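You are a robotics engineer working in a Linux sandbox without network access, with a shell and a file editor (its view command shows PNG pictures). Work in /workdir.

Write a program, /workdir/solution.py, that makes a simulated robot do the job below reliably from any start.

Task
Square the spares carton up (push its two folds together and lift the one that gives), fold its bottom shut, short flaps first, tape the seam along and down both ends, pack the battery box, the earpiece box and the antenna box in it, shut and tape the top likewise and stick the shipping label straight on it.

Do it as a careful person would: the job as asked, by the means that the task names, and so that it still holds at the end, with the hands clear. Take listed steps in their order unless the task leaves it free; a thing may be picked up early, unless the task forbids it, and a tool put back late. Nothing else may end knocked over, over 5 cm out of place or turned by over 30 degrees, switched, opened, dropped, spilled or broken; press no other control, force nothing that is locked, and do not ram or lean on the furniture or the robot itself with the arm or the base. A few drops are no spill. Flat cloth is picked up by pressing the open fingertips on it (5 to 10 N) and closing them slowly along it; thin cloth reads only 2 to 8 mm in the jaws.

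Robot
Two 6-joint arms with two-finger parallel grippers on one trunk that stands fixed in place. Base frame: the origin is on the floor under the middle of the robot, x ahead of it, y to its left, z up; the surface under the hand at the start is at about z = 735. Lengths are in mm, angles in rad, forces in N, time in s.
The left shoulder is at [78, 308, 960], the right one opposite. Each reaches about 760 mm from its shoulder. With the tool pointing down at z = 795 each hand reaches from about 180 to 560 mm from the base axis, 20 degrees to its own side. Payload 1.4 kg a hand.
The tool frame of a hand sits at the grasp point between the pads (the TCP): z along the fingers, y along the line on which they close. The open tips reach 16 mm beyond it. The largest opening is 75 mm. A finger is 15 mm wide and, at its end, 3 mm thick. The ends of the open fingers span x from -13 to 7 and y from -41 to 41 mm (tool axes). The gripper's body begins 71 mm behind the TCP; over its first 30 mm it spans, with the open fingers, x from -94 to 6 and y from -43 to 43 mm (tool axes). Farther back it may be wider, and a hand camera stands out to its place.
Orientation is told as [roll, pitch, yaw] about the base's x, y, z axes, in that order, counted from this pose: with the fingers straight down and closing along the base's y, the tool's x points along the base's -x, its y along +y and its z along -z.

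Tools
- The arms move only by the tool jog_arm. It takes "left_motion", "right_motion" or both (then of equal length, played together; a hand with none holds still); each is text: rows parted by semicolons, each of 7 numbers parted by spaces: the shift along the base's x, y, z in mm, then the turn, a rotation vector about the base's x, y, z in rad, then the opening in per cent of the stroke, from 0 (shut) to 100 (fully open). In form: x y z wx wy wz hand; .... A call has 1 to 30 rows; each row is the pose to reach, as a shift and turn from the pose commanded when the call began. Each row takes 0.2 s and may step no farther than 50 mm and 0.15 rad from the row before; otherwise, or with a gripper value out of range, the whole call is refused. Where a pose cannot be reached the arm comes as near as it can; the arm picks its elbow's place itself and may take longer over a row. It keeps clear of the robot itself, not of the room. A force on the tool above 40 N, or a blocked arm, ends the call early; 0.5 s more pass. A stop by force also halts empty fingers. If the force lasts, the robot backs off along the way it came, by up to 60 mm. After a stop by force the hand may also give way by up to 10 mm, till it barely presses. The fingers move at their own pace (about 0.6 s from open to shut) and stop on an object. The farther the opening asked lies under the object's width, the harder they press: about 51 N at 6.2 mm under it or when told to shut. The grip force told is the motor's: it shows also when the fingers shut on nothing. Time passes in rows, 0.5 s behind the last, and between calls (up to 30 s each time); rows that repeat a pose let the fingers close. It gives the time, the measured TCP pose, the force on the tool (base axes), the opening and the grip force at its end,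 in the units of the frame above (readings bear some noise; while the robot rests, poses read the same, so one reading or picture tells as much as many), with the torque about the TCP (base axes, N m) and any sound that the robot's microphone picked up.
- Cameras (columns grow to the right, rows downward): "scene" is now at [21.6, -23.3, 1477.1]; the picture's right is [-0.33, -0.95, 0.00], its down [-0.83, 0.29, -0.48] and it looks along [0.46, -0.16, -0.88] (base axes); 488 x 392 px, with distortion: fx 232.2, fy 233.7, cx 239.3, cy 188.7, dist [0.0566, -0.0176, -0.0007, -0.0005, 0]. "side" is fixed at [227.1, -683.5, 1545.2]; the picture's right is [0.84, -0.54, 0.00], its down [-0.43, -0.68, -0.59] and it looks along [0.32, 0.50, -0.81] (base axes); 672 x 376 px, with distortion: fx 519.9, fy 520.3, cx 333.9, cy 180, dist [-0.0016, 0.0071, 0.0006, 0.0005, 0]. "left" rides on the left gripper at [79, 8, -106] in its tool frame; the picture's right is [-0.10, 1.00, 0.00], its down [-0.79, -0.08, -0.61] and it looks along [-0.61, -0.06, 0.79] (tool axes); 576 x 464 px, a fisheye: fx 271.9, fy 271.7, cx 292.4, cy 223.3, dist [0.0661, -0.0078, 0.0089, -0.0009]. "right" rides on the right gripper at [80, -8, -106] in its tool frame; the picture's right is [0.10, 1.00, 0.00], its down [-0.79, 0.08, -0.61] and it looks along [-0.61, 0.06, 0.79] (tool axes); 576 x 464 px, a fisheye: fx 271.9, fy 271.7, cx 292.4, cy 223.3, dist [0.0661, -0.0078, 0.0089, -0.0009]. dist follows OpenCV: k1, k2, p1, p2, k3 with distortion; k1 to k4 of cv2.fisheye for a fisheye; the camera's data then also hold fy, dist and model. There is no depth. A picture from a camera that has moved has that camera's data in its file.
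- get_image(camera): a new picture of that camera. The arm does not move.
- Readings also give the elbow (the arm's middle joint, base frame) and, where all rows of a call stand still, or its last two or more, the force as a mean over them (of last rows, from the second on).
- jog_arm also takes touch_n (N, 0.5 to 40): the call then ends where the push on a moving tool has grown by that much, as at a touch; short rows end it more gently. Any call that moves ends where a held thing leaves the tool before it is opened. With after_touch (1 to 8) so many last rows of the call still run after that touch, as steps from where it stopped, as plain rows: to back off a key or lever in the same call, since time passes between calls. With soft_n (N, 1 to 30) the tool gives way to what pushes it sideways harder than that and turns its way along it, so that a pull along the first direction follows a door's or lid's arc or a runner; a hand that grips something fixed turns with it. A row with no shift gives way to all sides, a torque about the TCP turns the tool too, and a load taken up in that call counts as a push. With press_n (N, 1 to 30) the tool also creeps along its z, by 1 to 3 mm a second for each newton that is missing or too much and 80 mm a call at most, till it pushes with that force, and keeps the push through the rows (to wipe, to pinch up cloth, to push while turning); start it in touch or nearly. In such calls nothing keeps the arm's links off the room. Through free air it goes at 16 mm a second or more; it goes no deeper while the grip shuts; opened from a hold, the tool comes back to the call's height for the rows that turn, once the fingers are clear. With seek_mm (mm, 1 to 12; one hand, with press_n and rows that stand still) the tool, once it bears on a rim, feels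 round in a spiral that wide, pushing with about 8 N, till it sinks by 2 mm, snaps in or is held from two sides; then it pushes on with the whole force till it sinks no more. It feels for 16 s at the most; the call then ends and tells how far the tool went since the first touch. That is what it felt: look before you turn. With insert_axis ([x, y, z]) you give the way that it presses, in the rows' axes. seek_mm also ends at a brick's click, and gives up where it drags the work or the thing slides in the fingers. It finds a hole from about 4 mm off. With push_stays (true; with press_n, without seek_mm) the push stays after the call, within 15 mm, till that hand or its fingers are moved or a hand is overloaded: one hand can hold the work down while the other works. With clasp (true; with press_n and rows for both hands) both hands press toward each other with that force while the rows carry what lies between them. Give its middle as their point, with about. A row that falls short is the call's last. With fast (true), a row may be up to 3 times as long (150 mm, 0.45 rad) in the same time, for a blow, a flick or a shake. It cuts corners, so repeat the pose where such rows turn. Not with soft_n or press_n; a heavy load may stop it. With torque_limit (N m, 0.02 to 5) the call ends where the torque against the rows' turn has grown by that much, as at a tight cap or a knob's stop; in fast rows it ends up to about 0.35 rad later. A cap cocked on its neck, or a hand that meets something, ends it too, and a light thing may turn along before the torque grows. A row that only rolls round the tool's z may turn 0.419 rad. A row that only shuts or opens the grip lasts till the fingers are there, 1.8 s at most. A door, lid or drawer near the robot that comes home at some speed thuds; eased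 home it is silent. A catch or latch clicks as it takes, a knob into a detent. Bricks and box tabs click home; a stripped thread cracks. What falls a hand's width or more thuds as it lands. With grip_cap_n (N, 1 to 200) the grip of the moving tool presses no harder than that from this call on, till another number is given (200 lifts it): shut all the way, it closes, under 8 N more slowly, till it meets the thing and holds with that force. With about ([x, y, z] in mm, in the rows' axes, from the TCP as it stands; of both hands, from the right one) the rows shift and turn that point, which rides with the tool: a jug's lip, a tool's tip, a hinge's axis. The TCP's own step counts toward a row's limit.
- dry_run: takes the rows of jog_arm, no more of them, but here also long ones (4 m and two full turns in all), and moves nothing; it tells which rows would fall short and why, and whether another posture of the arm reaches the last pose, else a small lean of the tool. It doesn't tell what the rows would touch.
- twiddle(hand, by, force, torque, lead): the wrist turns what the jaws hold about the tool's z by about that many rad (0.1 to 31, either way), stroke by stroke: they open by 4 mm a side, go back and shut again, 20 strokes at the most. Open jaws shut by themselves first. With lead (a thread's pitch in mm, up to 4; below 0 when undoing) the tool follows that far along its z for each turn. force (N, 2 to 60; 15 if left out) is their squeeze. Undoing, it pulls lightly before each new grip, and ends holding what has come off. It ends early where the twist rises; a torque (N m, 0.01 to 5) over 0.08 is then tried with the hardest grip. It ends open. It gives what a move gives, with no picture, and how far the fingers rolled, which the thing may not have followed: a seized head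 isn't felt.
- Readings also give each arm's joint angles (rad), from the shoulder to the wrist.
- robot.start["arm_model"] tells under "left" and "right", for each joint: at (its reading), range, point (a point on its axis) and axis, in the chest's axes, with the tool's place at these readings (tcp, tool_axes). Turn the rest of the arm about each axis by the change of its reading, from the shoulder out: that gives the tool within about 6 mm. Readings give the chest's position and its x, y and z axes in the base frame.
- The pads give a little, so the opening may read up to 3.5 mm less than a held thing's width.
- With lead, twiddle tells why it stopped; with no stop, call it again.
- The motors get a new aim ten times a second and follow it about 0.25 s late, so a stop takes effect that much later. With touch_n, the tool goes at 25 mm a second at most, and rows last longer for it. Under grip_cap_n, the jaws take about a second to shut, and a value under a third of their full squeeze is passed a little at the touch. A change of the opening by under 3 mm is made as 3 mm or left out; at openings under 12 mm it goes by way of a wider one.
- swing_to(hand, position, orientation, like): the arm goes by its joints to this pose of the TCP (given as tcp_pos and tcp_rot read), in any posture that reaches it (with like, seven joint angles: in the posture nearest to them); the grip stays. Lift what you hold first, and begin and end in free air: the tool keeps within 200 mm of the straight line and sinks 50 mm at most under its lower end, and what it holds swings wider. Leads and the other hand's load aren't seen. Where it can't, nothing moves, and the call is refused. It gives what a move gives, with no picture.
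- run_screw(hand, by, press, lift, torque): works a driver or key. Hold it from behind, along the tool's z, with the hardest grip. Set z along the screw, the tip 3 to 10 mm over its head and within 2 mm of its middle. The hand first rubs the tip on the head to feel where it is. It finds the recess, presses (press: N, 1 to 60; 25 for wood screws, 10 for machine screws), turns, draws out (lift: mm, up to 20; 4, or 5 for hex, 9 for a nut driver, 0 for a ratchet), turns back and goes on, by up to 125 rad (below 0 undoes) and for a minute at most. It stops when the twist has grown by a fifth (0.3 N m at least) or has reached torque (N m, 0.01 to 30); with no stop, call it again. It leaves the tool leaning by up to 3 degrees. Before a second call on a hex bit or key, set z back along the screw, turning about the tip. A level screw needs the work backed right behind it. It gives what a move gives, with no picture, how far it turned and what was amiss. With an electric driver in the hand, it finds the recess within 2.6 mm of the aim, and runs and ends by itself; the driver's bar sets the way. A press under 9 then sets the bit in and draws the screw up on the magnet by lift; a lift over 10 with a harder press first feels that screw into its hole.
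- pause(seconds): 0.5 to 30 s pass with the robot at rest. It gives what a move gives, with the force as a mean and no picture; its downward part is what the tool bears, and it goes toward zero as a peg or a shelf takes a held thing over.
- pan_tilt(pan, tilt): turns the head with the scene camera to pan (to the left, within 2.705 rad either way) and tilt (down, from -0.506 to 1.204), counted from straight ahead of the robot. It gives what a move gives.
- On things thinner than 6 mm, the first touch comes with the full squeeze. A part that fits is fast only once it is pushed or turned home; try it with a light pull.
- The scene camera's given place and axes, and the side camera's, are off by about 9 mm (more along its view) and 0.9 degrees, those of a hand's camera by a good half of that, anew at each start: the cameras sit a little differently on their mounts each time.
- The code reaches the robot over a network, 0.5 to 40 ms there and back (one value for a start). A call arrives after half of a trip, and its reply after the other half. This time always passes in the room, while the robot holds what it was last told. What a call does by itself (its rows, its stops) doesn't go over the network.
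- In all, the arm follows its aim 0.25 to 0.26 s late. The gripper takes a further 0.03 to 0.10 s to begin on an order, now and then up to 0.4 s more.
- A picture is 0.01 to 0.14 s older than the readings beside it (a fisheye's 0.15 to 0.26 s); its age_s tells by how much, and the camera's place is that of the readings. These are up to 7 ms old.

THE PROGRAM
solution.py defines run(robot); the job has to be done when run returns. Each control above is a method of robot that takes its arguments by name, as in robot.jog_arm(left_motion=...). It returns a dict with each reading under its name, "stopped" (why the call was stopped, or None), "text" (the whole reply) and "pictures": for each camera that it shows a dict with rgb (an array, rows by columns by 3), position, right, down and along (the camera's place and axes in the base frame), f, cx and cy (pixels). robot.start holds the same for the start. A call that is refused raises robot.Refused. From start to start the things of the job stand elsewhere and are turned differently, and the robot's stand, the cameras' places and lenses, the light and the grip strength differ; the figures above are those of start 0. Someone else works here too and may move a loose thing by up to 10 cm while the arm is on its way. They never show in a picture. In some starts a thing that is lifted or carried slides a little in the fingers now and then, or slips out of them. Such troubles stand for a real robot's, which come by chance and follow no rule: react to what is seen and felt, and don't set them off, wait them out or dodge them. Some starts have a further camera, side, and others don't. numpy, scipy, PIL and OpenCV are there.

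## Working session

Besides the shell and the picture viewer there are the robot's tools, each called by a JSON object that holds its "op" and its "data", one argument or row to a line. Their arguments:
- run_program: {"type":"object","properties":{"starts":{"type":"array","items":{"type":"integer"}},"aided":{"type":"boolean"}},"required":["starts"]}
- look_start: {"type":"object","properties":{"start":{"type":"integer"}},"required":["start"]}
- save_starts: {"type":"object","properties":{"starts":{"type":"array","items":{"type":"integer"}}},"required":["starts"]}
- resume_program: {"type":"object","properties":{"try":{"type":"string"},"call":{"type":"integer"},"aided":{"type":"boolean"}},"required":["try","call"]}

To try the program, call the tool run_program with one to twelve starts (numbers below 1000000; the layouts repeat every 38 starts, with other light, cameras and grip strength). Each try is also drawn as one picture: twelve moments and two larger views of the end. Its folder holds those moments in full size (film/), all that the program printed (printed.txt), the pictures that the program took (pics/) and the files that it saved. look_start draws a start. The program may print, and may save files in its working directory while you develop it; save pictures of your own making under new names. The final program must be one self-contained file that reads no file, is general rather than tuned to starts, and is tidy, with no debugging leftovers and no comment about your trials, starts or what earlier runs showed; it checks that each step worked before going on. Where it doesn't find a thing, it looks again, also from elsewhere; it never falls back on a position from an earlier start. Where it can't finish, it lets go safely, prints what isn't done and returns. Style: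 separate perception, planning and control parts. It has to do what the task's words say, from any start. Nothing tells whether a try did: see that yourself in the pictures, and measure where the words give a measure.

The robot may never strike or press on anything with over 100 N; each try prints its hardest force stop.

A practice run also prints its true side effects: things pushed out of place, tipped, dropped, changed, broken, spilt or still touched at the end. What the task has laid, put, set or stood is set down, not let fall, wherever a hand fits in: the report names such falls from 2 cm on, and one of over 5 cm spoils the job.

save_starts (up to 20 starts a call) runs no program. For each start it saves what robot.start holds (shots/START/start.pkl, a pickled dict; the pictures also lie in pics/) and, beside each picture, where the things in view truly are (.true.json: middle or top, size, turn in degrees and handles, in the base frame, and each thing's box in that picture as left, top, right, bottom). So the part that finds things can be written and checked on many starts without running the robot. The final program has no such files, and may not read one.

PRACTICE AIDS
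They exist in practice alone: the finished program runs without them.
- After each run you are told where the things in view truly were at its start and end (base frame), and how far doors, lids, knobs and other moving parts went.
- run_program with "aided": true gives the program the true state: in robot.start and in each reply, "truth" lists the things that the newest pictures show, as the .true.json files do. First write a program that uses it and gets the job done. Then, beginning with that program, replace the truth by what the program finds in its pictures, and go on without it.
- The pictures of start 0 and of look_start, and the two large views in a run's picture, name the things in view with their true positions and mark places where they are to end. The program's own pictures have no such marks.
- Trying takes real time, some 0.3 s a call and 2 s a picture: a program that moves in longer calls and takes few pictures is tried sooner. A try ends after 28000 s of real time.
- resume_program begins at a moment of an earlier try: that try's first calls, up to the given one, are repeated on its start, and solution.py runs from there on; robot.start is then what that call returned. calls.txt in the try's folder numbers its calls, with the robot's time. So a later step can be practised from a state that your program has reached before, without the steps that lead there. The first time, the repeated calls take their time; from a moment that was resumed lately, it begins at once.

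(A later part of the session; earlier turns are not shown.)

```bash
cd /workdir && ls && wc -l src/*.py && cat src/job.py | head -c 29000
```

```text
dev
keep
lab
pics
runs
shots
solution.py
src
start0
tmp
v
   219 src/control.py
    93 src/eyes.py
   266 src/geometry.py
   815 src/job.py
   525 src/perception.py
   840 src/planning.py
   252 src/things.py
  3010 total
from eyes import *

# ======================================================================================================================
# The steps of the job
# ======================================================================================================================

FINGERTIPS = Load(TIP * EZ)
BOX_SQUEEZE = 22.0
LANDING = 110.0


def succeeds(action):
    try:
        action()
    except Failed as trouble:
        print(f'Trouble: {trouble}.')
        return False
    return True


class Job:
    """Each step looks first, and returns True if it finds its work done; else it does the next part of that work."""

    def __init__(self, robot):
        self.arms = Arms(robot)
        self.eyes = Eyes(robot, self.arms)
        self.things = self.arms.things
        self.layout = self.grip = self.grasp = self.gun_spot = self.carried = None
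        self.unfolded, self.overfolded, self.packed, self.unchecked = set(), [], set(), None
        self.tries, self.effort = 0, 1.0
        self.misreading = -6.0                          # of the roller's height, as the gun gives in the fingers

    def plan(self):
        """What is to be done, the step that does it, and how many turns it may take."""
        return [('look the table over', self.survey, 4),
                ('move the tape gun aside', lambda: self.move_gun(self.layout.aside), 8),
                ('square the carton up', self.square_up, 18),
                ('stand the carton on end', self.stand_up, 10),
                ('fold the bottom shut', self.fold_shut, 24),
                ('tape the bottom', self.tape, 14),
                ('turn the carton over', self.turn_over, 10),
                ('pack the boxes', self.pack, 20),
                ('fold the top shut', self.fold_shut, 24),
                ('tape the top', self.tape, 14),
                ('stick the label on', self.label, 9),
                ('put the tape gun back', lambda: self.move_gun(self.layout.back), 8)]

    def repeat(self, step, turns):
        self.tries = 0
        for _ in range(turns):
            try:
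                if step():
                    return True
            except Failed as trouble:
                print(f'Trouble: {trouble}.')
                self.let_go()
        return False

    def let_go(self):
        """Frees both hands. What fails is tried once more after the rest."""
        parts = [self.arms.relax, partial(self.free, 'left'), partial(self.free, 'right')]
        for part in [part for part in parts if not succeeds(part)]:
            succeeds(part)

    def free(self, hand):
        """A hand opens only once it has set down what it carries."""
        {'left': self.put_box_back, 'right': self.put_gun_back}[hand]()
        if not self.arms.at_rest(hand):
            self.arms.release(hand)
            self.arms.draw_back(hand)
            self.arms.rest([hand])

    def stand_clear(self):
        self.arms.rest()
        return True

    @property
    def carton(self):
        return self.things['carton']

    @property
    def table(self):
        return self.things['table']

    # Looking ----------------------------------------------------------------------------------------------------------

    def survey(self):
        if 'scene' not in self.eyes.mounts:
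            self.eyes.calibrate_head()
        table = self.eyes.find('table', find_table)
        leaflet = self.eyes.search(lambda picture: find_leaflet(picture, table))
        if leaflet:
            self.things['leaflet'] = leaflet
        self.see_feeder()
        for hand in HANDS:
            if hand not in self.eyes.mounts:
                self.eyes.calibrate_arm(hand, self.see_flat)
        fixed = self.arms.obstacles('table', 'gun', 'carton', *BOX_SIZES)
        self.layout = Layout(table, fixed, self.see_gun(), self.see_flat())
        self.see_boxes()
        return True

    def see_feeder(self):
        guess = Feeder(self.table.x + 350, self.table.y - 170, 0)
        return self.eyes.find('feeder', lambda picture: find_feeder(picture, guess, 200, self.table))

    def see_gun(self):
        guess = Gun(self.table.x + 210, self.table.y - 820, 0)
        return self.eyes.find('gun', lambda picture: find_gun(picture, guess, 200, range(-48, 97, 8), self.table))

    def see_flat(self):
        guess = Tube(self.table.x + 190, self.table.y - 430, -90)
        return self.eyes.find('carton', lambda picture: find_flat(picture, guess, 200, range(-180, 0, 6), self.table))

    def see_box(self, name):
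        """A box as the head sees it; failing that, as behind the carton, the left hand looks down on it."""
        def finder(picture):
            box = find_box(picture, Box(self.table.x + 190, self.table.y - 190, 0, name), 300, self.table)
            return box if box and not is_hidden(picture, box, self.carton) else None

        box, last = self.eyes.search(finder), self.things.get(name)
        if last and not box:
            outward = unit(EZ + 0.3 * unit(np.r_[last.xy - self.carton.xy, 0]))
            box = find_box(self.eyes.look_at('left', last.origin, outward, 330), last, 150, self.table)
        return self.eyes.note(name, box)

    def see_boxes(self):
        return [self.see_box(name) for name in BOX_SIZES if name not in self.packed]

    def see_carton(self, *guesses, turn=20):
        """The carton in the likeliest of these states, each given with its doubts."""
        return self.eyes.find('carton', lambda picture: find_likeliest(picture, guesses, turn, self.table))

    def see_lying(self):
        tube = self.carton
        angles = range(2, 107, 8) if tube.angle > 10 else [2]
        return self.see_carton(*[(replace(tube, angle=angle), {}) for angle in angles])

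    def see_standing(self):
        doubts = {side: range(-15, 106, 10) for side in self.unfolded}
        self.unfolded = set()
        return self.see_carton((self.carton, doubts))

    # Moving things on the table ---------------------------------------------------------------------------------------

    def drag(self, ways, name, force):
        """The hands bear on a thing with their fingertips and take it along."""
        def aims(stations, down, onward=0.0):
            return {hand: [way.aim(i, 0, onward * unit(way.tip(i) - way.tip(i - 1) + 1e-6) - down * EZ)
                           for i in stations] for hand, way in ways.items()}

        for hand, way in ways.items():
            self.arms.loads[hand] = FINGERTIPS
            self.arms.travel(hand, workable(way, f'drag the {name}').aim(0, 0))
        self.eyes.confirm(name, hand if len(ways) == 1 else None)
        last = len(way.p) - 1
        self.arms.go(step=8, **aims([1], 0))
        self.arms.go(rise=2.5, **aims([1, 1], force))
        level = self.arms.point(hand)[2]
        for i in range(2, last):
            self.arms.go(step=10, turn=0.05, **aims([i], force, 0.45 * force + 0.2))
            if self.arms.point(hand)[2] < level - 15:
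                raise Failed(f'the fingertips slipped off the {name}')
        self.arms.go(step=15, **aims([last - 1, last], 0))
        self.arms.loads.update(dict.fromkeys(ways, Load()))

    def drag_carton(self, spot):
        self.drag(shut_dragging_ways(self.carton, spot, self.arms.obstacles('carton')), 'carton', 5)
        self.things['carton'] = self.carton.put(spot)

    def park_box(self, keep_out):
        """Slides one box out of the way or into reach; False if none needs it."""
        boxes = self.see_boxes()
        moves = parking_moves(boxes, keep_out, self.arms.obstacles('table', *BOX_SIZES), self.layout)
        if moves:
            self.slide_box(*moves[0])
        return bool(moves)

    def slide_box(self, box, goal):
        """By its sides or, where the fingers have no room there, by its top."""
        obstacles = self.arms.around('left', box.name)
        way = sliding_way(box, goal, obstacles)
        if way.score > 0.1:
            self.grip_box(box, way)
            self.arms.go(step=12, left=[way.aim(i) for i in CARRYING])
            self.arms.go(step=15, cap=200, left=[Aim(grip=(box.size[1] + 14) / STROKE)] * 3 + [way.aim(-1)])
        else:
            self.drag({'left': box_dragging_way(box, goal, obstacles)}, box.name, 4)
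        self.things[box.name] = goal

    def grip_box(self, box, way):
        opening = opening_for(box, self.arms.obstacles(box.name))
        self.arms.travel('left', workable(way, f'take the {box.name}').aim(0, opening))
        seen = find_box(self.eyes.confirm(box.name, 'left'), box, 25, self.table) or box
        aside = np.clip(box.local(seen.origin)[1], -20, 20) * (abs(wrapped(seen.yaw - box.yaw, 180)) < 8)
        self.arms.go(step=12, left=[Aim(p + aside * box.b) for p in way.p[:2]])
        self.arms.jaws('left', *[0] * 10, cap=BOX_SQUEEZE)
        self.check_box(box, 10)

    def check_box(self, box, slack=4):
        if np.abs(self.arms.width('left') + 1 - box.size[1:]).min() > slack:
            raise Failed(f'the {box.name} is not between the fingers')

    def pinch(self, way):
        """The left hand comes down over an upright flap and shuts on it."""
        self.arms.travel('left', way.aim(0, 60))
        self.arms.go(step=15, left=way.aim(1))
        self.arms.jaws('left', 30, 10, 0, 0, 0, cap=200)
        self.check_pinch()

    def check_pinch(self):
        if not 1 < self.arms.width('left') < 7:
            raise Failed('the flap is not between the fingers')

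    def unpinch(self):
        self.arms.go(left=[Aim(push=ZERO)] + [Aim(grip=grip) for grip in (15, 30, 45, 60)])
        aim = self.arms.aims['left']
        self.arms.go(step=15, left=Aim(aim.p - 45 * aim.R[:, 2] + 15 * EZ))

    def tow(self, spot):
        way = workable(towing_way(self.carton, spot, self.arms.around('left', 'carton')), 'tow the carton')
        self.pinch(way)
        self.things['carton'] = self.carton.put(spot)
        self.arms.go(step=10, turn=0.04, left=[way.aim(i, push=0.8 * EZ) for i in CARRYING])
        self.unpinch()

    # The tape gun -----------------------------------------------------------------------------------------------------

    def take_gun(self, way):
        gun = self.things['gun']
        self.arms.travel('right', workable(way, 'take the tape gun').aim(0, 60))
        self.eyes.confirm('gun', 'right')
        self.arms.go(step=15, right=way.aim(1))
        self.arms.go(cap=200, right=[Aim(grip=grip) for grip in (40, 30, 0, 0, 0)])
        self.check_gun()
        self.grip, self.grasp, self.gun_spot = gun.local(way.p[1]), gun.R.T @ way.R[1], self.things.pop('gun')
        self.arms.loads['right'] = Load((Gun.ROLLER - self.grip) @ self.grasp, (Gun.BALANCE - self.grip) @ self.grasp,
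                                        Gun.WEIGHT, gun_balls(self.grasp, self.grip))
        self.arms.go(step=10, right=Aim(way.p[1] + 25 * EZ))
        self.check_gun()

    def check_gun(self):
        if not 17 < self.arms.width('right') < 27:
            raise Failed("the tape gun's handle is not between the fingers")

    def put_gun(self, spot):
        p, R = spot.world(self.grip), spot.R @ self.grasp
        self.arms.go(turn=0.08, right=Aim(p + 25 * EZ, R))
        self.arms.go(step=8, right=Aim(p))
        self.arms.loads['right'], self.things['gun'], self.grasp = Load(), spot, None
        self.arms.go(right=[Aim(), Aim(), Aim(grip=30), Aim(grip=45), Aim(grip=60), Aim(), Aim(p + 55 * EZ)])

    def put_gun_back(self):
        if self.grasp is not None and self.arms.width('right') < 10:
            self.grasp = None
        if self.grasp is not None:
            spot = self.gun_spot
            self.arms.go(right=[Aim(push=ZERO), Aim(self.arms.aims['right'].p + 20 * EZ)])
            self.arms.travel('right', Aim(spot.world(self.grip) + 55 * EZ, spot.R @ self.grasp))
            self.put_gun(spot)

    def move_gun(self, spot, leeway=18):
        gun, obstacles = self.see_gun(), self.arms.around('right', 'gun')
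        if gun.near(spot, leeway, leeway / 2):
            return True
        way = gun_moving_way(gun, spot, obstacles)
        if way.score < 0.1 and gun.yaw > -10 and gun_moving_way(gun, gun, obstacles).score < 0.1:
            return self.drag({'right': gun_nudging_way(gun, obstacles)}, 'gun', 0)
        self.take_gun(way)
        self.put_gun(spot)

    # Squaring the carton up -------------------------------------------------------------------------------------------

    def square_up(self):
        tube = self.see_lying()
        if tube.angle > 87:
            return True
        if tube.angle < 10:
            if self.park_box(self.layout.keep_out(tube)):
                return False
            if not self.layout.suits(tube):
                stop = self.layout.next_stop(tube)
                self.drag(flat_dragging_ways(tube, stop, self.arms.obstacles('carton')), 'carton', 5)
                self.things['carton'] = tube.put(stop)
                return False
        line, score = squaring_line(tube, self.arms.obstacles('carton'))
        if score < -0.15:
            raise Failed('the hands have no room to square the carton up')
        try:
            self.raise_wall(line)
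        except Stopped:
            self.effort *= 0.85
            raise
        self.overfold(line)

    def raise_wall(self, tube):
        """Pushes the two folds together and lifts the one that gives."""
        arms, rows = self.arms, raising_rows(np.clip(tube.angle - 4, 2, 80), self.effort, self.tries)
        angle, force, lag, lean = rows[0]
        arms.travel('left', backing_aim(tube, 25, 60))
        arms.travel('right', raising_aim(tube, angle, 25, lag - 60, lean))
        self.eyes.confirm('carton')
        self.things['carton'] = replace(self.carton, angle=92)
        for out, push, down in ((18, 0, 3), (2, 3, 3), (2, 0.3 * force, 6), (2, 0.6 * force, 7)):
            arms.go(step=8, rise=2, left=backing_aim(tube, out, 0, push=push * tube.a - down * EZ),
                    right=raising_aim(tube, angle, out, lag + 3, lean, -push * tube.a - 2 * EZ * (angle < 10)))
            self.check_folds(tube, angle)
        for i, row in enumerate(rows):
            self.push_folds(tube, *row)
            if norm(arms.point('right') - arms.point('left')) > norm(fold_span(row[0])) + 35:
                for row in rows[i::-1]:
                    self.push_folds(tube, *row)
                self.effort, self.tries = min(1.08 * self.effort, 1.17), self.tries + 1
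                raise Failed('the fold does not give')

    def push_folds(self, tube, angle, force, lag, lean):
        self.arms.go(step=4 if angle < 12 else 10, rise=2.5, left=Aim(push=force * tube.a - (3 + force / 6) * EZ),
                     right=raising_aim(tube, angle, 2 + 0.4 * lag, lag, lean, -force * tube.a))
        self.check_folds(tube, angle)

    def check_folds(self, tube, angle):
        if (self.arms.point('right') - self.arms.point('left')) @ tube.a < fold_span(angle)[0] - 45:
            raise Failed('a fingertip slipped off its fold')

    def overfold(self, tube):
        """Holds the wall far beyond square for a while, so that it springs back to square."""
        arms = self.arms
        arms.go(turn=0.07, left=backing_aim(tube, 3, 3, 1.5, 2 * tube.a - 3 * EZ))
        arms.go(step=10, right=[overfolding_aim(tube, *row) for row in ((100, 2), (110, 2), (118, 2), (119, 1, 5))])
        arms.pause(20)
        p = arms.aims['left'].p
        arms.go(step=15, left=[Aim(push=ZERO), Aim(p - 40 * tube.a + 30 * EZ), Aim(p - 120 * tube.a + 200 * EZ)])
        arms.go(step=10, right=overfolding_aim(tube, 137, 1, 4.5))
        arms.pause(25)
        arms.go(step=10, right=[overfolding_aim(tube, angle) for angle in range(130, 60, -10)])
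        arms.go(right=Aim(arms.aims['right'].p + 30 * tube.a + 50 * EZ))

    def stand_up(self):
        """Pinches the upper bottom flap, and stands the carton on its top flaps."""
        arms, spot = self.arms, self.layout.standing
        if isinstance(self.carton, Carton):
            fallen = self.layout.flat.toward(spot, 0.5), {'angle': (80, 90, 100)}
            return isinstance(self.see_carton((self.carton, {}), fallen, turn=30), Carton)
        if not self.square_up():
            return False
        tube, obstacles = self.carton, self.arms.around('left', 'carton')
        spot = choose(around(spot, (-20, 0, 20), range(-60, 31, 30), (-15, 0, 10)), lambda carton: (
            room([carton], arms.obstacles('carton', 'table')) / 20, tipping_way(tube, carton, obstacles).score + 0.3))
        way = tipping_way(tube, spot, obstacles)
        if way.score <= 0:
            return self.drag({'right': tube_nudging_way(tube, self.arms.around('right', 'carton'))}, 'carton', 0)
        arms.travel('left', way.aim(0, 70))
        arms.go(step=15, cap=200, left=[way.aim(1)] + [Aim(grip=25)] * 3)
        self.things['carton'] = spot
        arms.go(left=[Aim(*between((way.p[1], way.R[1]), (way.p[2], way.R[2]), share), grip)
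                      for share, grip in ((0.25, 18), (0.5, 12), (0.75, 6), (1, 0), (1, 0), (1, 0))])
        self.check_pinch()
        arms.go(step=12, turn=0.05, left=[way.aim(i, push=row[4] * EZ) for i, row in enumerate(TIPPING[1:], 3)])
        arms.go(step=15, left=[Aim(grip=grip, push=ZERO) for grip in (8, 16, 24, 32, 40)] + [way.aim(-1)])

    # Folding flaps ----------------------------------------------------------------------------------------------------

    def fold_shut(self):
        carton = self.see_standing()
        taping_spot = self.layout.taping[carton.rim]
        standing = [side for side in SHORT_FLAPS if not self.lies_flat(side)]
        if standing and carton.back < 30:
            way = short_folding_way(carton, standing[0], self.arms.around('right', 'carton'))
            spot = carton if way.score > 0.2 else self.layout.folding(carton, self.arms.obstacles('carton', 'table'))
            if way.score > 0 and carton.near(spot, 15, 4):
                self.fold_short_flap(standing[0], way)
            else:
                self.tow(spot)
        elif carton.back < 30 and not carton.near(taping_spot, 20, 5):
            self.tow(taping_spot)
        else:
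            return self.fold_long_flaps()

    def lies_flat(self, side):
        """A short flap that springs back too far would jam the long ones, so it is overfolded again if in doubt."""
        times = self.overfolded.count(side)
        return times > 0 and getattr(self.carton, side) > np.interp(times, (1, 2, 3), (87.5, 79, 66))

    def fold_short_flap(self, side, way):
        arms, angle = self.arms, getattr(self.carton, side)
        first = min(1 + np.abs(SHORT_FOLD[1:] - angle).argmin(), ON_TIPS)
        arms.loads['right'] = FINGERTIPS
        arms.travel('right', Aim(way.p[first] + 28 * EZ, way.R[first], 0))
        self.unfolded.add(side)
        if first < ON_TIPS:
            arms.go(step=8, right=[way.aim(i, push=-7 * EZ) for i in range(first, ON_TIPS)])
            tip = way.tip(ON_TIPS) * vec(1, 1, 0) + arms.point('right') * EZ
            if tip[2] > way.tip(ON_TIPS - 1)[2] + 15:
                raise Failed(f'the {side} flap does not give')
            arms.go(rise=3, right=[tip_aim(tip, way.R[i], push=-2.5 * EZ) for i in (ON_TIPS - 1, ON_TIPS)])
        self.overfold_flap(side, way)
        arms.go(right=[way.aim(i, push=ZERO) for i in range(len(SHORT_FOLD) - 2, ON_TIPS - 4, -1)])
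        self.things['carton'] = replace(self.carton, **{side: 88})

    def overfold_flap(self, side, way):
        """Holds a short flap far beyond flat for a while, so that it springs back to flat."""
        arms, down = self.arms, np.interp(SHORT_FOLD, (100, 145), (3, 6.5))
        for i in (ON_TIPS + 1, ON_TIPS + 2):
            for force in range(3, 17, 3):
                arms.go(step=8, right=way.aim(i, push=-force * EZ))
                if arms.point('right')[2] < way.tip(i)[2] + 5:
                    break
            else:
                raise Failed(f'the {side} flap is stuck')
        arms.go(step=8, turn=0.06, right=[way.aim(i, push=-down[i] * EZ) for i in range(ON_TIPS + 3, len(down))])
        arms.pause(10)
        self.overfolded.append(side)

    def fold_long_flaps(self):
        standing = [side for side in LONG_FLAPS if getattr(self.carton, side) < 33]
        if standing:
            self.fold_long_flap(standing[0])
        return not standing

    def fold_long_flap(self, side):
        arms, outward = self.arms, self.carton.crease(side)[1][:, 0]
        way = workable(long_folding_way(self.carton, side, self.arms.around('left', 'carton')), 'fold a long flap')
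        down = np.interp(LONG_FOLD, (0, 25, 45, 60, 90), (10, 11, 9, 14, 14))
        inward = np.interp(LONG_FOLD, (0, 10, 20, 45), (0, 3, 3, 0))
        if self.tries and side == 'back':
            self.hold_short_flap(way)
        arms.travel('left', way.aim(0, 0))
        self.unfolded.add(side)
        aims = [way.aim(i, 0, -down[i] * EZ - inward[i] * outward) for i in range(len(down))]
        for first, last in ((1, 1), (2, 4), (5, 5), (6, 6), (7, 9)):
            arms.go(step=10, turn=0.07, left=aims[first:last + 1])
            if arms.point('left')[2] > way.tip(last)[2] + (18 if last < 9 else 25):
                self.overfolded, self.tries = [] if self.tries else self.overfolded, self.tries + 1
                raise Failed(f'the {side} flap does not give')
        if arms.point('left')[2] < self.carton.rim - 15:
            raise Failed(f'the fingertips slipped off the {side} flap')
        arms.pause(6)
        arms.go(left=[Aim(push=ZERO), Aim(way.p[-1] + 45 * EZ + 5 * outward),
                      Aim(way.p[-1] + 95 * EZ + 15 * outward, way.R[-3])])
        self.things['carton'], self.unfolded = replace(self.carton, **{side: 52}), set()
        self.free('right')

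    def hold_short_flap(self, folding):
        """The right hand keeps a short flap that has sprung back from jamming the long one."""
        way = flap_holding_way(self.carton, folding, self.arms.around('right', 'carton'))
        if way.score > 0:
            self.arms.travel('right', way.aim(0, 0))
            self.arms.go(step=10, right=way.aim(1))

    # Taping -----------------------------------------------------------------------------------------------------------

    def tape(self):
        ajar = replace(self.carton, front=52, back=52), {side: (10, 52) for side in self.unfolded}
        carton, spot = self.see_carton(ajar, (self.carton.shut(), {})), self.layout.taping[self.carton.rim]
        self.unfolded = set()
        if carton.front > 80 and self.is_taped():
            return True
        if not self.fold_long_flaps():
            return False
        if not self.layout.suits_taping(carton):
            return self.drag_carton(spot)
        way = gun_way(self.see_gun(), self.arms.around('right', 'gun'))
        if way.score < 0.15 and not self.move_gun(self.layout.ready, 6):
            return False
        self.take_gun(way)
        self.arms.go(right=Aim(self.arms.aims['right'].p + 60 * EZ))
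        self.check_gun()
        self.hold_seam()
        self.tries += 1
        Taping(self, vec((0, 6, 2), ZERO, (0, -6, 0))[self.tries % 3]).run()
        self.put_gun_back()

    def is_taped(self):
        """The head sees the seam and the left end; the right hand has to look at the right end."""
        carton, picture, edge = self.carton, self.eyes.picture(), HALF_LONG - 8
        if (taped_share(picture, carton, (-edge, 0, 4), (edge, 0, 4)) < 0.94
                or taped_share(picture, carton, (-HALF_LONG, 0, -6), (-HALF_LONG, 0, -38)) < 0.85):
            return False
        picture = self.eyes.look_at('right', carton.at(HALF_LONG, 0, -25), carton.a, 200, 0.8)
        carton = find_again(picture, carton)
        return taped_share(picture, carton, (HALF_LONG, 0, -6), (HALF_LONG, 0, -38)) > 0.85

    def hold_seam(self):
        way = workable(seam_holding_way(self.carton, self.arms.obstacles('carton')), 'hold the long flaps')
        self.arms.travel('left', way.aim(0, 100))
        self.eyes.confirm('carton')
        self.unfolded.update(LONG_FLAPS)
        self.arms.go(step=12, left=[way.aim(1, push=-3 * EZ), way.aim(2, push=-8 * EZ)])
        if self.arms.point('left')[2] > self.carton.rim - 15:
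            self.arms.go(left=Aim(push=-22 * EZ))
        if not -15 < self.arms.point('left')[2] - self.carton.rim < 30:
            raise Failed('the long flaps are not held flat')
        self.things['carton'], self.unfolded = self.carton.shut(), set()

    # Turning the carton over ------------------------------------------------------------------------------------------

    def turn_over(self):
        upright, spot = self.layout.packing, self.layout.rolling
        carton = self.see_carton((spot.put(self.carton), {}), turn=25)
        roll = find_roll(self.eyes.picture(), carton)
        if roll == 180:
            self.things['carton'], self.overfolded = upright.put(carton), []
        elif roll == 90:
            lying = Block(vec(carton.x, carton.y, TABLE + HALF_WIDE), carton.R @ rx(-90), TALL_HALF)
            self.roll([lying] + rolling_blocks(spot, upright)[ON_SIDE:])
        elif carton.near(spot, 22, 8):
            self.roll(rolling_blocks(carton, upright))
        else:
            self.drag_carton(spot)
        return roll == 180

    def roll(self, blocks):
        """Clasps the end walls near an upper edge, and rolls the carton over backward between the fingers."""
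        def aims(stations, force):
            return {hand: [way.aim(i, 0, TOWARD_MIDDLE[hand] * force * blocks[i].R[:, 0] - downs[i] * EZ)
                           for i in stations] for hand, way in ways.items()}

        def apart(i, out, back):
            return {hand: Aim(way.p[i] - TOWARD_MIDDLE[hand] * out * blocks[i].R[:, 0] - back * way.R[i][:, 2],
                              way.R[i], 0, ZERO) for hand, way in ways.items()}

        arms, obstacles, downs = self.arms, self.arms.obstacles('carton'), [row[4] for row in ROLLING[-len(blocks):]]
        ways = {hand: workable(clasping_way(hand, blocks, obstacles), 'turn the carton over') for hand in HANDS}
        for hand, aim in apart(0, 25, 0).items():
            arms.loads[hand] = Load(13 * EZ)
            arms.travel(hand, aim)
        arms.go(step=8, rise=2.5, **{hand: aims([0], 0)[hand] + aims([0], 10)[hand] for hand in HANDS})
        for last in range(1, len(blocks)):
            if min(abs(arms.force(hand) @ blocks[last - 1].R[:, 0]) for hand in HANDS) < 2.5:
                raise Failed('the carton slipped out of the clasp')
            arms.go(step=12, turn=0.05, **aims([last], 10))
        arms.go(**aims([last], 0))
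        arms.go(step=15, **apart(last, 12, 35))
        arms.loads.update(dict.fromkeys(HANDS, Load()))
        self.things['carton'] = self.layout.packing

    # Packing ----------------------------------------------------------------------------------------------------------

    def pack(self):
        if self.unchecked:
            self.look_inside(self.see_standing())
        if len(self.packed) == len(BOX_SIZES):
            return True
        carton, boxes, self.unchecked = self.see_standing(), self.see_boxes(), None
        box, spot = boxes[0], self.layout.filling(carton, boxes)
        if not carton.near(spot, 12, 4):
            return self.tow(spot)
        way = grasping_way(box, self.arms.around('left', box.name))
        if way.score < 0.05 and self.park_box([carton.body()]):
            return False
        self.take_box(box, way)
        self.put_box(box, self.carton)
        self.look_inside(self.carton)

    def take_box(self, box, way):
        """Lifts a box, and takes it over the carton with room for it to swing down in the fingers."""
        arms, (length, width, height) = self.arms, box.size
        self.grip_box(box, way)
        self.check_box(box)
        level = box.world(grid((15 - length / 2, 0, length / 2 - 15), [0], [height / 2]).T)
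        middles = np.r_[level, [way.tip(1) - (length - FROM_END - width / 2) * EZ]]
        arms.loads['left'] = Load(balls=np.c_[(middles - way.p[1]) @ way.R[1], [width / 2 + 3] * 4])
        self.carried, self.unchecked = (self.things.pop(box.name), way), box.name
        arms.go(step=15, left=way.aim(0))
        self.check_box(box)
        arms.travel('left', packing_aim(self.carton, ENTRY, 0, HOVER))
        self.check_box(box)
        self.eyes.confirm('carton')
        self.things['carton'] = find_again(self.eyes.picture(), self.carton)

    def put_box_back(self):
        """Lays a box that is still in the fingers back on the table."""
        arms, (box, way) = self.arms, self.carried or (None, None)
        if box and arms.width('left') > 15:
            if norm(self.carton.local(arms.point('left'))[:2]) < HALF_WIDE:
                arms.go(step=15, left=[packing_aim(self.carton, ENTRY, 0, z, push=ZERO)
                                       for z in np.linspace(max(arms.point('left')[2], 780), HOVER, 4)])
            aims = laying_aims(box, way)
    
```

```bash
cd /workdir && cat src/job.py | tail -c +29001
```

```text
        arms.travel('left', aims[0])
            arms.go(step=10, left=aims + [Aim()] * 2 + [Aim(grip=(box.size[1] + 14) / STROKE)] * 3 + [way.aim(0)])
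            self.things[box.name] = box
        self.carried = None

    def put_box(self, box, carton):
        """Sets a box on the floor and, gripped anew at its end, takes it to its lane, clear of the short flaps."""
        def aims(*stations):
            return [packing_aim(carton, *station) for station in stations]

        def along():
            return carton.local(arms.point('left'))[0]

        arms, side, still = self.arms, BOX_SIDES[box.name], [Aim()] * 2
        loose = [Aim(grip=(arms.width('left') + 10) / STROKE)] * 4
        arms.go(step=15, left=aims((ENTRY, 0, 950), (ENTRY, 0, 880), (ENTRY, 0, 800)))
        for lane in side * INNER_LANE + vec(0, 9, -9):
            arms.go(step=8, left=aims((46, lane, 795, None, ZERO), (46, lane, 760), (46, lane, 753, None, -1.5 * EZ)))
            if arms.point('left')[2] < 768:
                break
        if arms.point('left')[2] > 792:
            raise Failed(f'the {box.name} does not come down flat')
        arms.loads['left'], self.carried, end = Load(), None, along() + FROM_END
        arms.go(step=6, left=loose + aims((end - 7, lane, 756, None, ZERO)) + still + [Aim(grip=0)] * 5)
        near, outer = max(along() - end + max(FAR_END, box.size[0] / 2) - 2, NEAREST), side * OUTER_LANE or lane
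        arms.go(step=6, left=aims((near, lane, 760), (near, outer, 766)))
        if along() > near + 7:
            arms.go(rise=1, left=Aim(push=EZ - 2 * carton.a))
        arms.go(step=6, left=aims((near, outer, 760, None, ZERO)) + still + loose)
        arms.go(step=12, cap=200, left=aims((near, outer, 785), (NEAREST, 0, 800)))
        if side > 0:
            arms.go(step=8, left=[Aim(grip=0)] * 3 + aims((NEAREST, 0, 755), (NEAREST - 8, 0, 755)))
            self.spread()
            arms.go(step=12, left=aims((NEAREST, 0, 800)))
        arms.go(step=18, left=aims((ENTRY, 0, 805), (ENTRY, 0, 880), (ENTRY, 0, 965)))

    def spread(self):
        """The fingers push two boxes apart, in steps so short that they stop before they crush them on the walls."""
        for grip in np.arange(24, 75, 4.5):
            self.arms.jaws('left', grip, grip)
            if self.arms.width('left') < grip * STROKE - 0.8:
                break
        self.arms.jaws('left', *[grip - 20] * 3)

    def look_inside(self, carton):
        """Notes whether the box that was carried last lies in the carton."""
        if is_inside(self.eyes.look_at('left', carton.at(0, 0, -75), EZ, 320), carton, self.unchecked):
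            self.packed, self.unchecked = self.packed | {self.unchecked}, None

    # Labelling --------------------------------------------------------------------------------------------------------

    def label(self):
        carton = self.see_carton((self.carton, {}))
        label = find_label(self.eyes.picture(), carton)
        if label:
            self.press_label(label)
            return True
        feeder = self.see_feeder()
        ways = partial(labelling_ways, feeder, obstacles=self.arms.obstacles('feeder', 'carton'))
        spot = self.layout.labelling(carton, ways)
        if not carton.near(spot, 15, 5):
            return self.drag_carton(spot)
        peeling, laying = ways(carton)
        self.peel_label(workable(peeling, 'take the label'), feeder.a)
        self.lay_label(workable(laying, 'lay the label'))

    def peel_label(self, way, onward):
        """The fingers reach farther after each miss, and draw back if they catch the feeder's plate as well."""
        arms, deeper = self.arms, min(7 * self.tries, 14)
        arms.travel('left', way.aim(0, 30))
        arms.go(step=8, cap=200, left=way.aim(1))
        self.tries += 1
        for depth in range(deeper, -15, -7):
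            arms.go(step=8, left=[Aim(grip=30)] * 3 + [Aim(way.p[2] + depth * onward)])
            arms.jaws('left', 15, 8, 0, 0, 0)
            if arms.width('left') < 1.5:
                return arms.go(step=8, left=[way.aim(i) for i in range(3, len(PEELING))])
        raise Failed('the label is not between the fingers')

    def lay_label(self, laying):
        """The left hand drapes the label on the carton, and lets go once the right one holds it down."""
        arms = self.arms
        arms.loads['left'] = Load(balls=vec((0, 0, 50, 45), (0, 0, 85, 45)))
        arms.travel('left', laying.aim(0), step=30, turn=0.1)
        arms.go(step=5, left=[laying.aim(i) for i in range(1, 6)])
        arms.loads['left'] = Load()
        way = self.dab(self.carton.at(35, LABEL_LANE, 4))
        arms.go(step=4, left=[laying.aim(6, 14)] * 4 + [laying.aim(7), laying.aim(8)])
        arms.go(step=15, right=[Aim(push=ZERO), way.aim(-1)])

    def dab(self, point):
        """The right fingertips come down on a point and press on it."""
        way = workable(pressing_way('right', point[None], self.arms.around('right', 'carton')), 'press the label')
        self.arms.travel('right', way.aim(0, 0))
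        self.arms.go(step=8, right=[way.aim(1), way.aim(1, push=-8 * EZ), Aim()])
        return way

    def press_label(self, label):
        points = label.world(grid((46, 23, 0, -23, -46), [0], [label.z - TABLE]).T)
        way = workable(pressing_way('right', points, self.arms.around('right', 'carton')), 'press the label')
        self.arms.travel('right', way.aim(0, 0))
        for i in range(1, len(points) + 1):
            above = Aim(way.p[i] + 14 * EZ, way.R[i], 0, ZERO)
            self.arms.go(step=10, right=[above, way.aim(i), way.aim(i, push=-8 * EZ), Aim(), Aim(push=ZERO), above])
        self.arms.go(right=way.aim(-1))


class Taping:
    """One run of the gun: up the right end, along the seam and down the left end, where the blade cuts the tape.

    A station is the roller's place along the seam and above the rim, the gun's lean, and its push along a and down.
    The roller cannot be seen on the right end, so runs that follow a miss climb it a little aside and higher.
    """
    WALL, TOP = HALF_LONG + ROLLER_RADIUS, 4 + ROLLER_RADIUS

    def __init__(self, job, aside):
        self.job, self.arms, self.grasp, self.aside, self.lead = job, job.arms, job.grasp, aside, ZERO
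        self.carton = replace(job.carton, rim=job.carton.rim + job.misreading)
        self.low = -52 if job.carton.rim == RIM_BOTTOM_UP else -40

    def place(self, along, up, lean, push=0.0, down=0.0):
        """Where the roller is to be read: under a push, the wrist bends aside by more than its motors tell."""
        return vec(along, -2.5 - 0.25 * push, up) + self.aside * (along > HALF_LONG)

    def aim(self, along, up, lean, push=0.0, down=0.0):
        """A carton that has given way to the roller is pushed the less for it."""
        push = min(push + 0.11 * max(-self.job.carton.local(self.carton.origin)[0] - 3, 0), 0) if push < -1 else push
        along, across, up = self.place(along, up, lean, push) + self.lead
        return roller_aim(self.carton, self.grasp, along, up, lean, across, push * self.carton.a - down * EZ)

    def roller(self):
        return self.carton.local(self.arms.point('right', (Gun.ROLLER - Gun.GRIP) @ self.grasp))

    def move(self, *stations, step=8):
        """Goes through stations and tells what was heard. The next move makes up for the roller's drift."""
        self.arms.sounds = ''
        self.arms.go(step=step, turn=0.05, rise=2.5, right=[self.aim(*station) for station in stations])
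        self.job.check_gun()
        free = np.abs(self.arms.aims['right'].push @ self.carton.R) < 2
        self.lead = np.clip(self.lead + 0.6 * free * self.miss(stations[-1]), -25, vec(25 * free[2], 25, 25))
        return self.arms.sounds

    def miss(self, station):
        return self.place(*station) - self.roller()

    def check(self, station):
        if norm(self.miss(station)) > 40:
            raise Failed('the roller does not bear on the carton')

    def sight(self):
        """Finds how far the roller really is to the side of the seam, as the gun sags in the fingers."""
        self.arms.travel('right', self.aim(90, 51, 14))
        self.job.check_gun()
        self.see_seam()
        (p, R), expected, across = self.arms.pose('right'), self.carton.world(self.roller()), self.carton.b
        seen = self.job.eyes.search(lambda picture: find_roller(picture, expected, R @ self.grasp.T), hands=())
        if seen is None:
            raise Failed('the roller was not found')
        seen = expected + (seen - expected) @ across * across
        self.grasp = self.grasp @ Rotation.align_vectors([(expected - p) @ R], [(seen - p) @ R])[0].as_matrix()

    def see_seam(self):
        self.carton = self.carton.put(find_again(self.job.eyes.picture(), self.job.carton.put(self.carton)))

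    def settle(self, *stations):
        """Goes through stations and stays at the last till the roller is on the seam, as the carton may give way."""
        self.move(*stations)
        for _ in range(2):
            self.see_seam()
            if abs(self.miss(stations[-1])[1]) < 5:
                break
            self.move(stations[-1])
        self.check(stations[-1])

    def climb(self):
        wall, low = self.WALL, self.low - 2
        self.move((wall + 30, 51, 14), (wall + 25, low, 14), step=20)
        self.move((wall + 16, low, 14))
        self.settle((wall + 3, low, 14), (wall, self.low, 14, -6.5))
        for up in (-30, -12):
            self.settle((wall, up, 15, -6.5))
        if self.roller()[2] < -11:
            self.move((wall, -8, 15, -6.5))
        self.move((wall, -8, 16), (wall + 3, 26, 20), (LANDING, 28, 24), (LANDING, self.TOP, 26, 0, 3))
        self.carton = replace(self.carton, rim=self.carton.rim + np.clip(self.roller()[2] - self.TOP, -12, 14))
        self.job.misreading = np.clip(self.carton.rim - self.job.carton.rim, -12, 0)
        self.settle((LANDING - 4, self.TOP, 26, 0, 7))

    def cross(self, *places):
        for along in places:
            station = along, self.TOP, np.interp(along, (-100, 50, 115), (42, 35, 26)), -0.5, 7.5
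            self.move(station)
            self.check(station)

    def descend(self):
        wall = -self.WALL
        for along in (-112, -128, -140, -152):
            self.move((along, self.TOP, 42, 0, 6.5))
            if self.roller()[2] < -3:
                break
        self.lead = 6 * EY
        self.move((wall - 6, -18, 43))
        self.move((wall - 3, -18, 43))
        for station in (wall, -20, 43, 6.5, 1.5), (wall, -34, 44, 6.5, 1), (wall, self.low, 44, 6.5, 1):
            self.move(station)
            self.check(station)
        for lean in range(41, 25, -3):
            if 'snap' in self.move((wall, self.low, lean, 6.5, 1)):
                break
        self.move((wall, self.low, lean), (wall - 25, self.low + 4, 35), step=15)

    def run(self):
        arms, a, b = self.arms, self.carton.a, self.carton.b
        way = workable(side_holding_way(self.job.carton, arms.obstacles('carton')), 'hold the carton')
        self.sight()
        self.climb()
        self.cross(90, 50)
        p = arms.aims['left'].p
        arms.go(left=[Aim(p - 20 * a, push=ZERO), Aim(p + 25 * EZ - 80 * a + 30 * b)])
        arms.travel('left', Aim(way.p[2] + 60 * EZ + 90 * b - 40 * a, way.R[2], 0))
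        self.see_seam()
        self.cross(10, -35, -80)
        arms.go(left=[Aim(way.p[2] + 40 * EZ + 30 * b), way.aim(2), way.aim(2, push=-22 * EZ)])
        self.descend()
        arms.go(left=[Aim(push=ZERO), Aim(way.p[2] + 30 * EZ + 40 * b)])
        arms.rest(['left'])
        self.move((-self.WALL - 35, 50, 35), step=15)


def run(robot):
    job = Job(robot)
    plan = job.plan()
    while plan and job.repeat(*plan[0][1:]):
        plan.pop(0)
    if plan:
        print('Not done:', '; '.join(what for what, _, _ in plan))
    job.repeat(job.stand_clear, 2)
```

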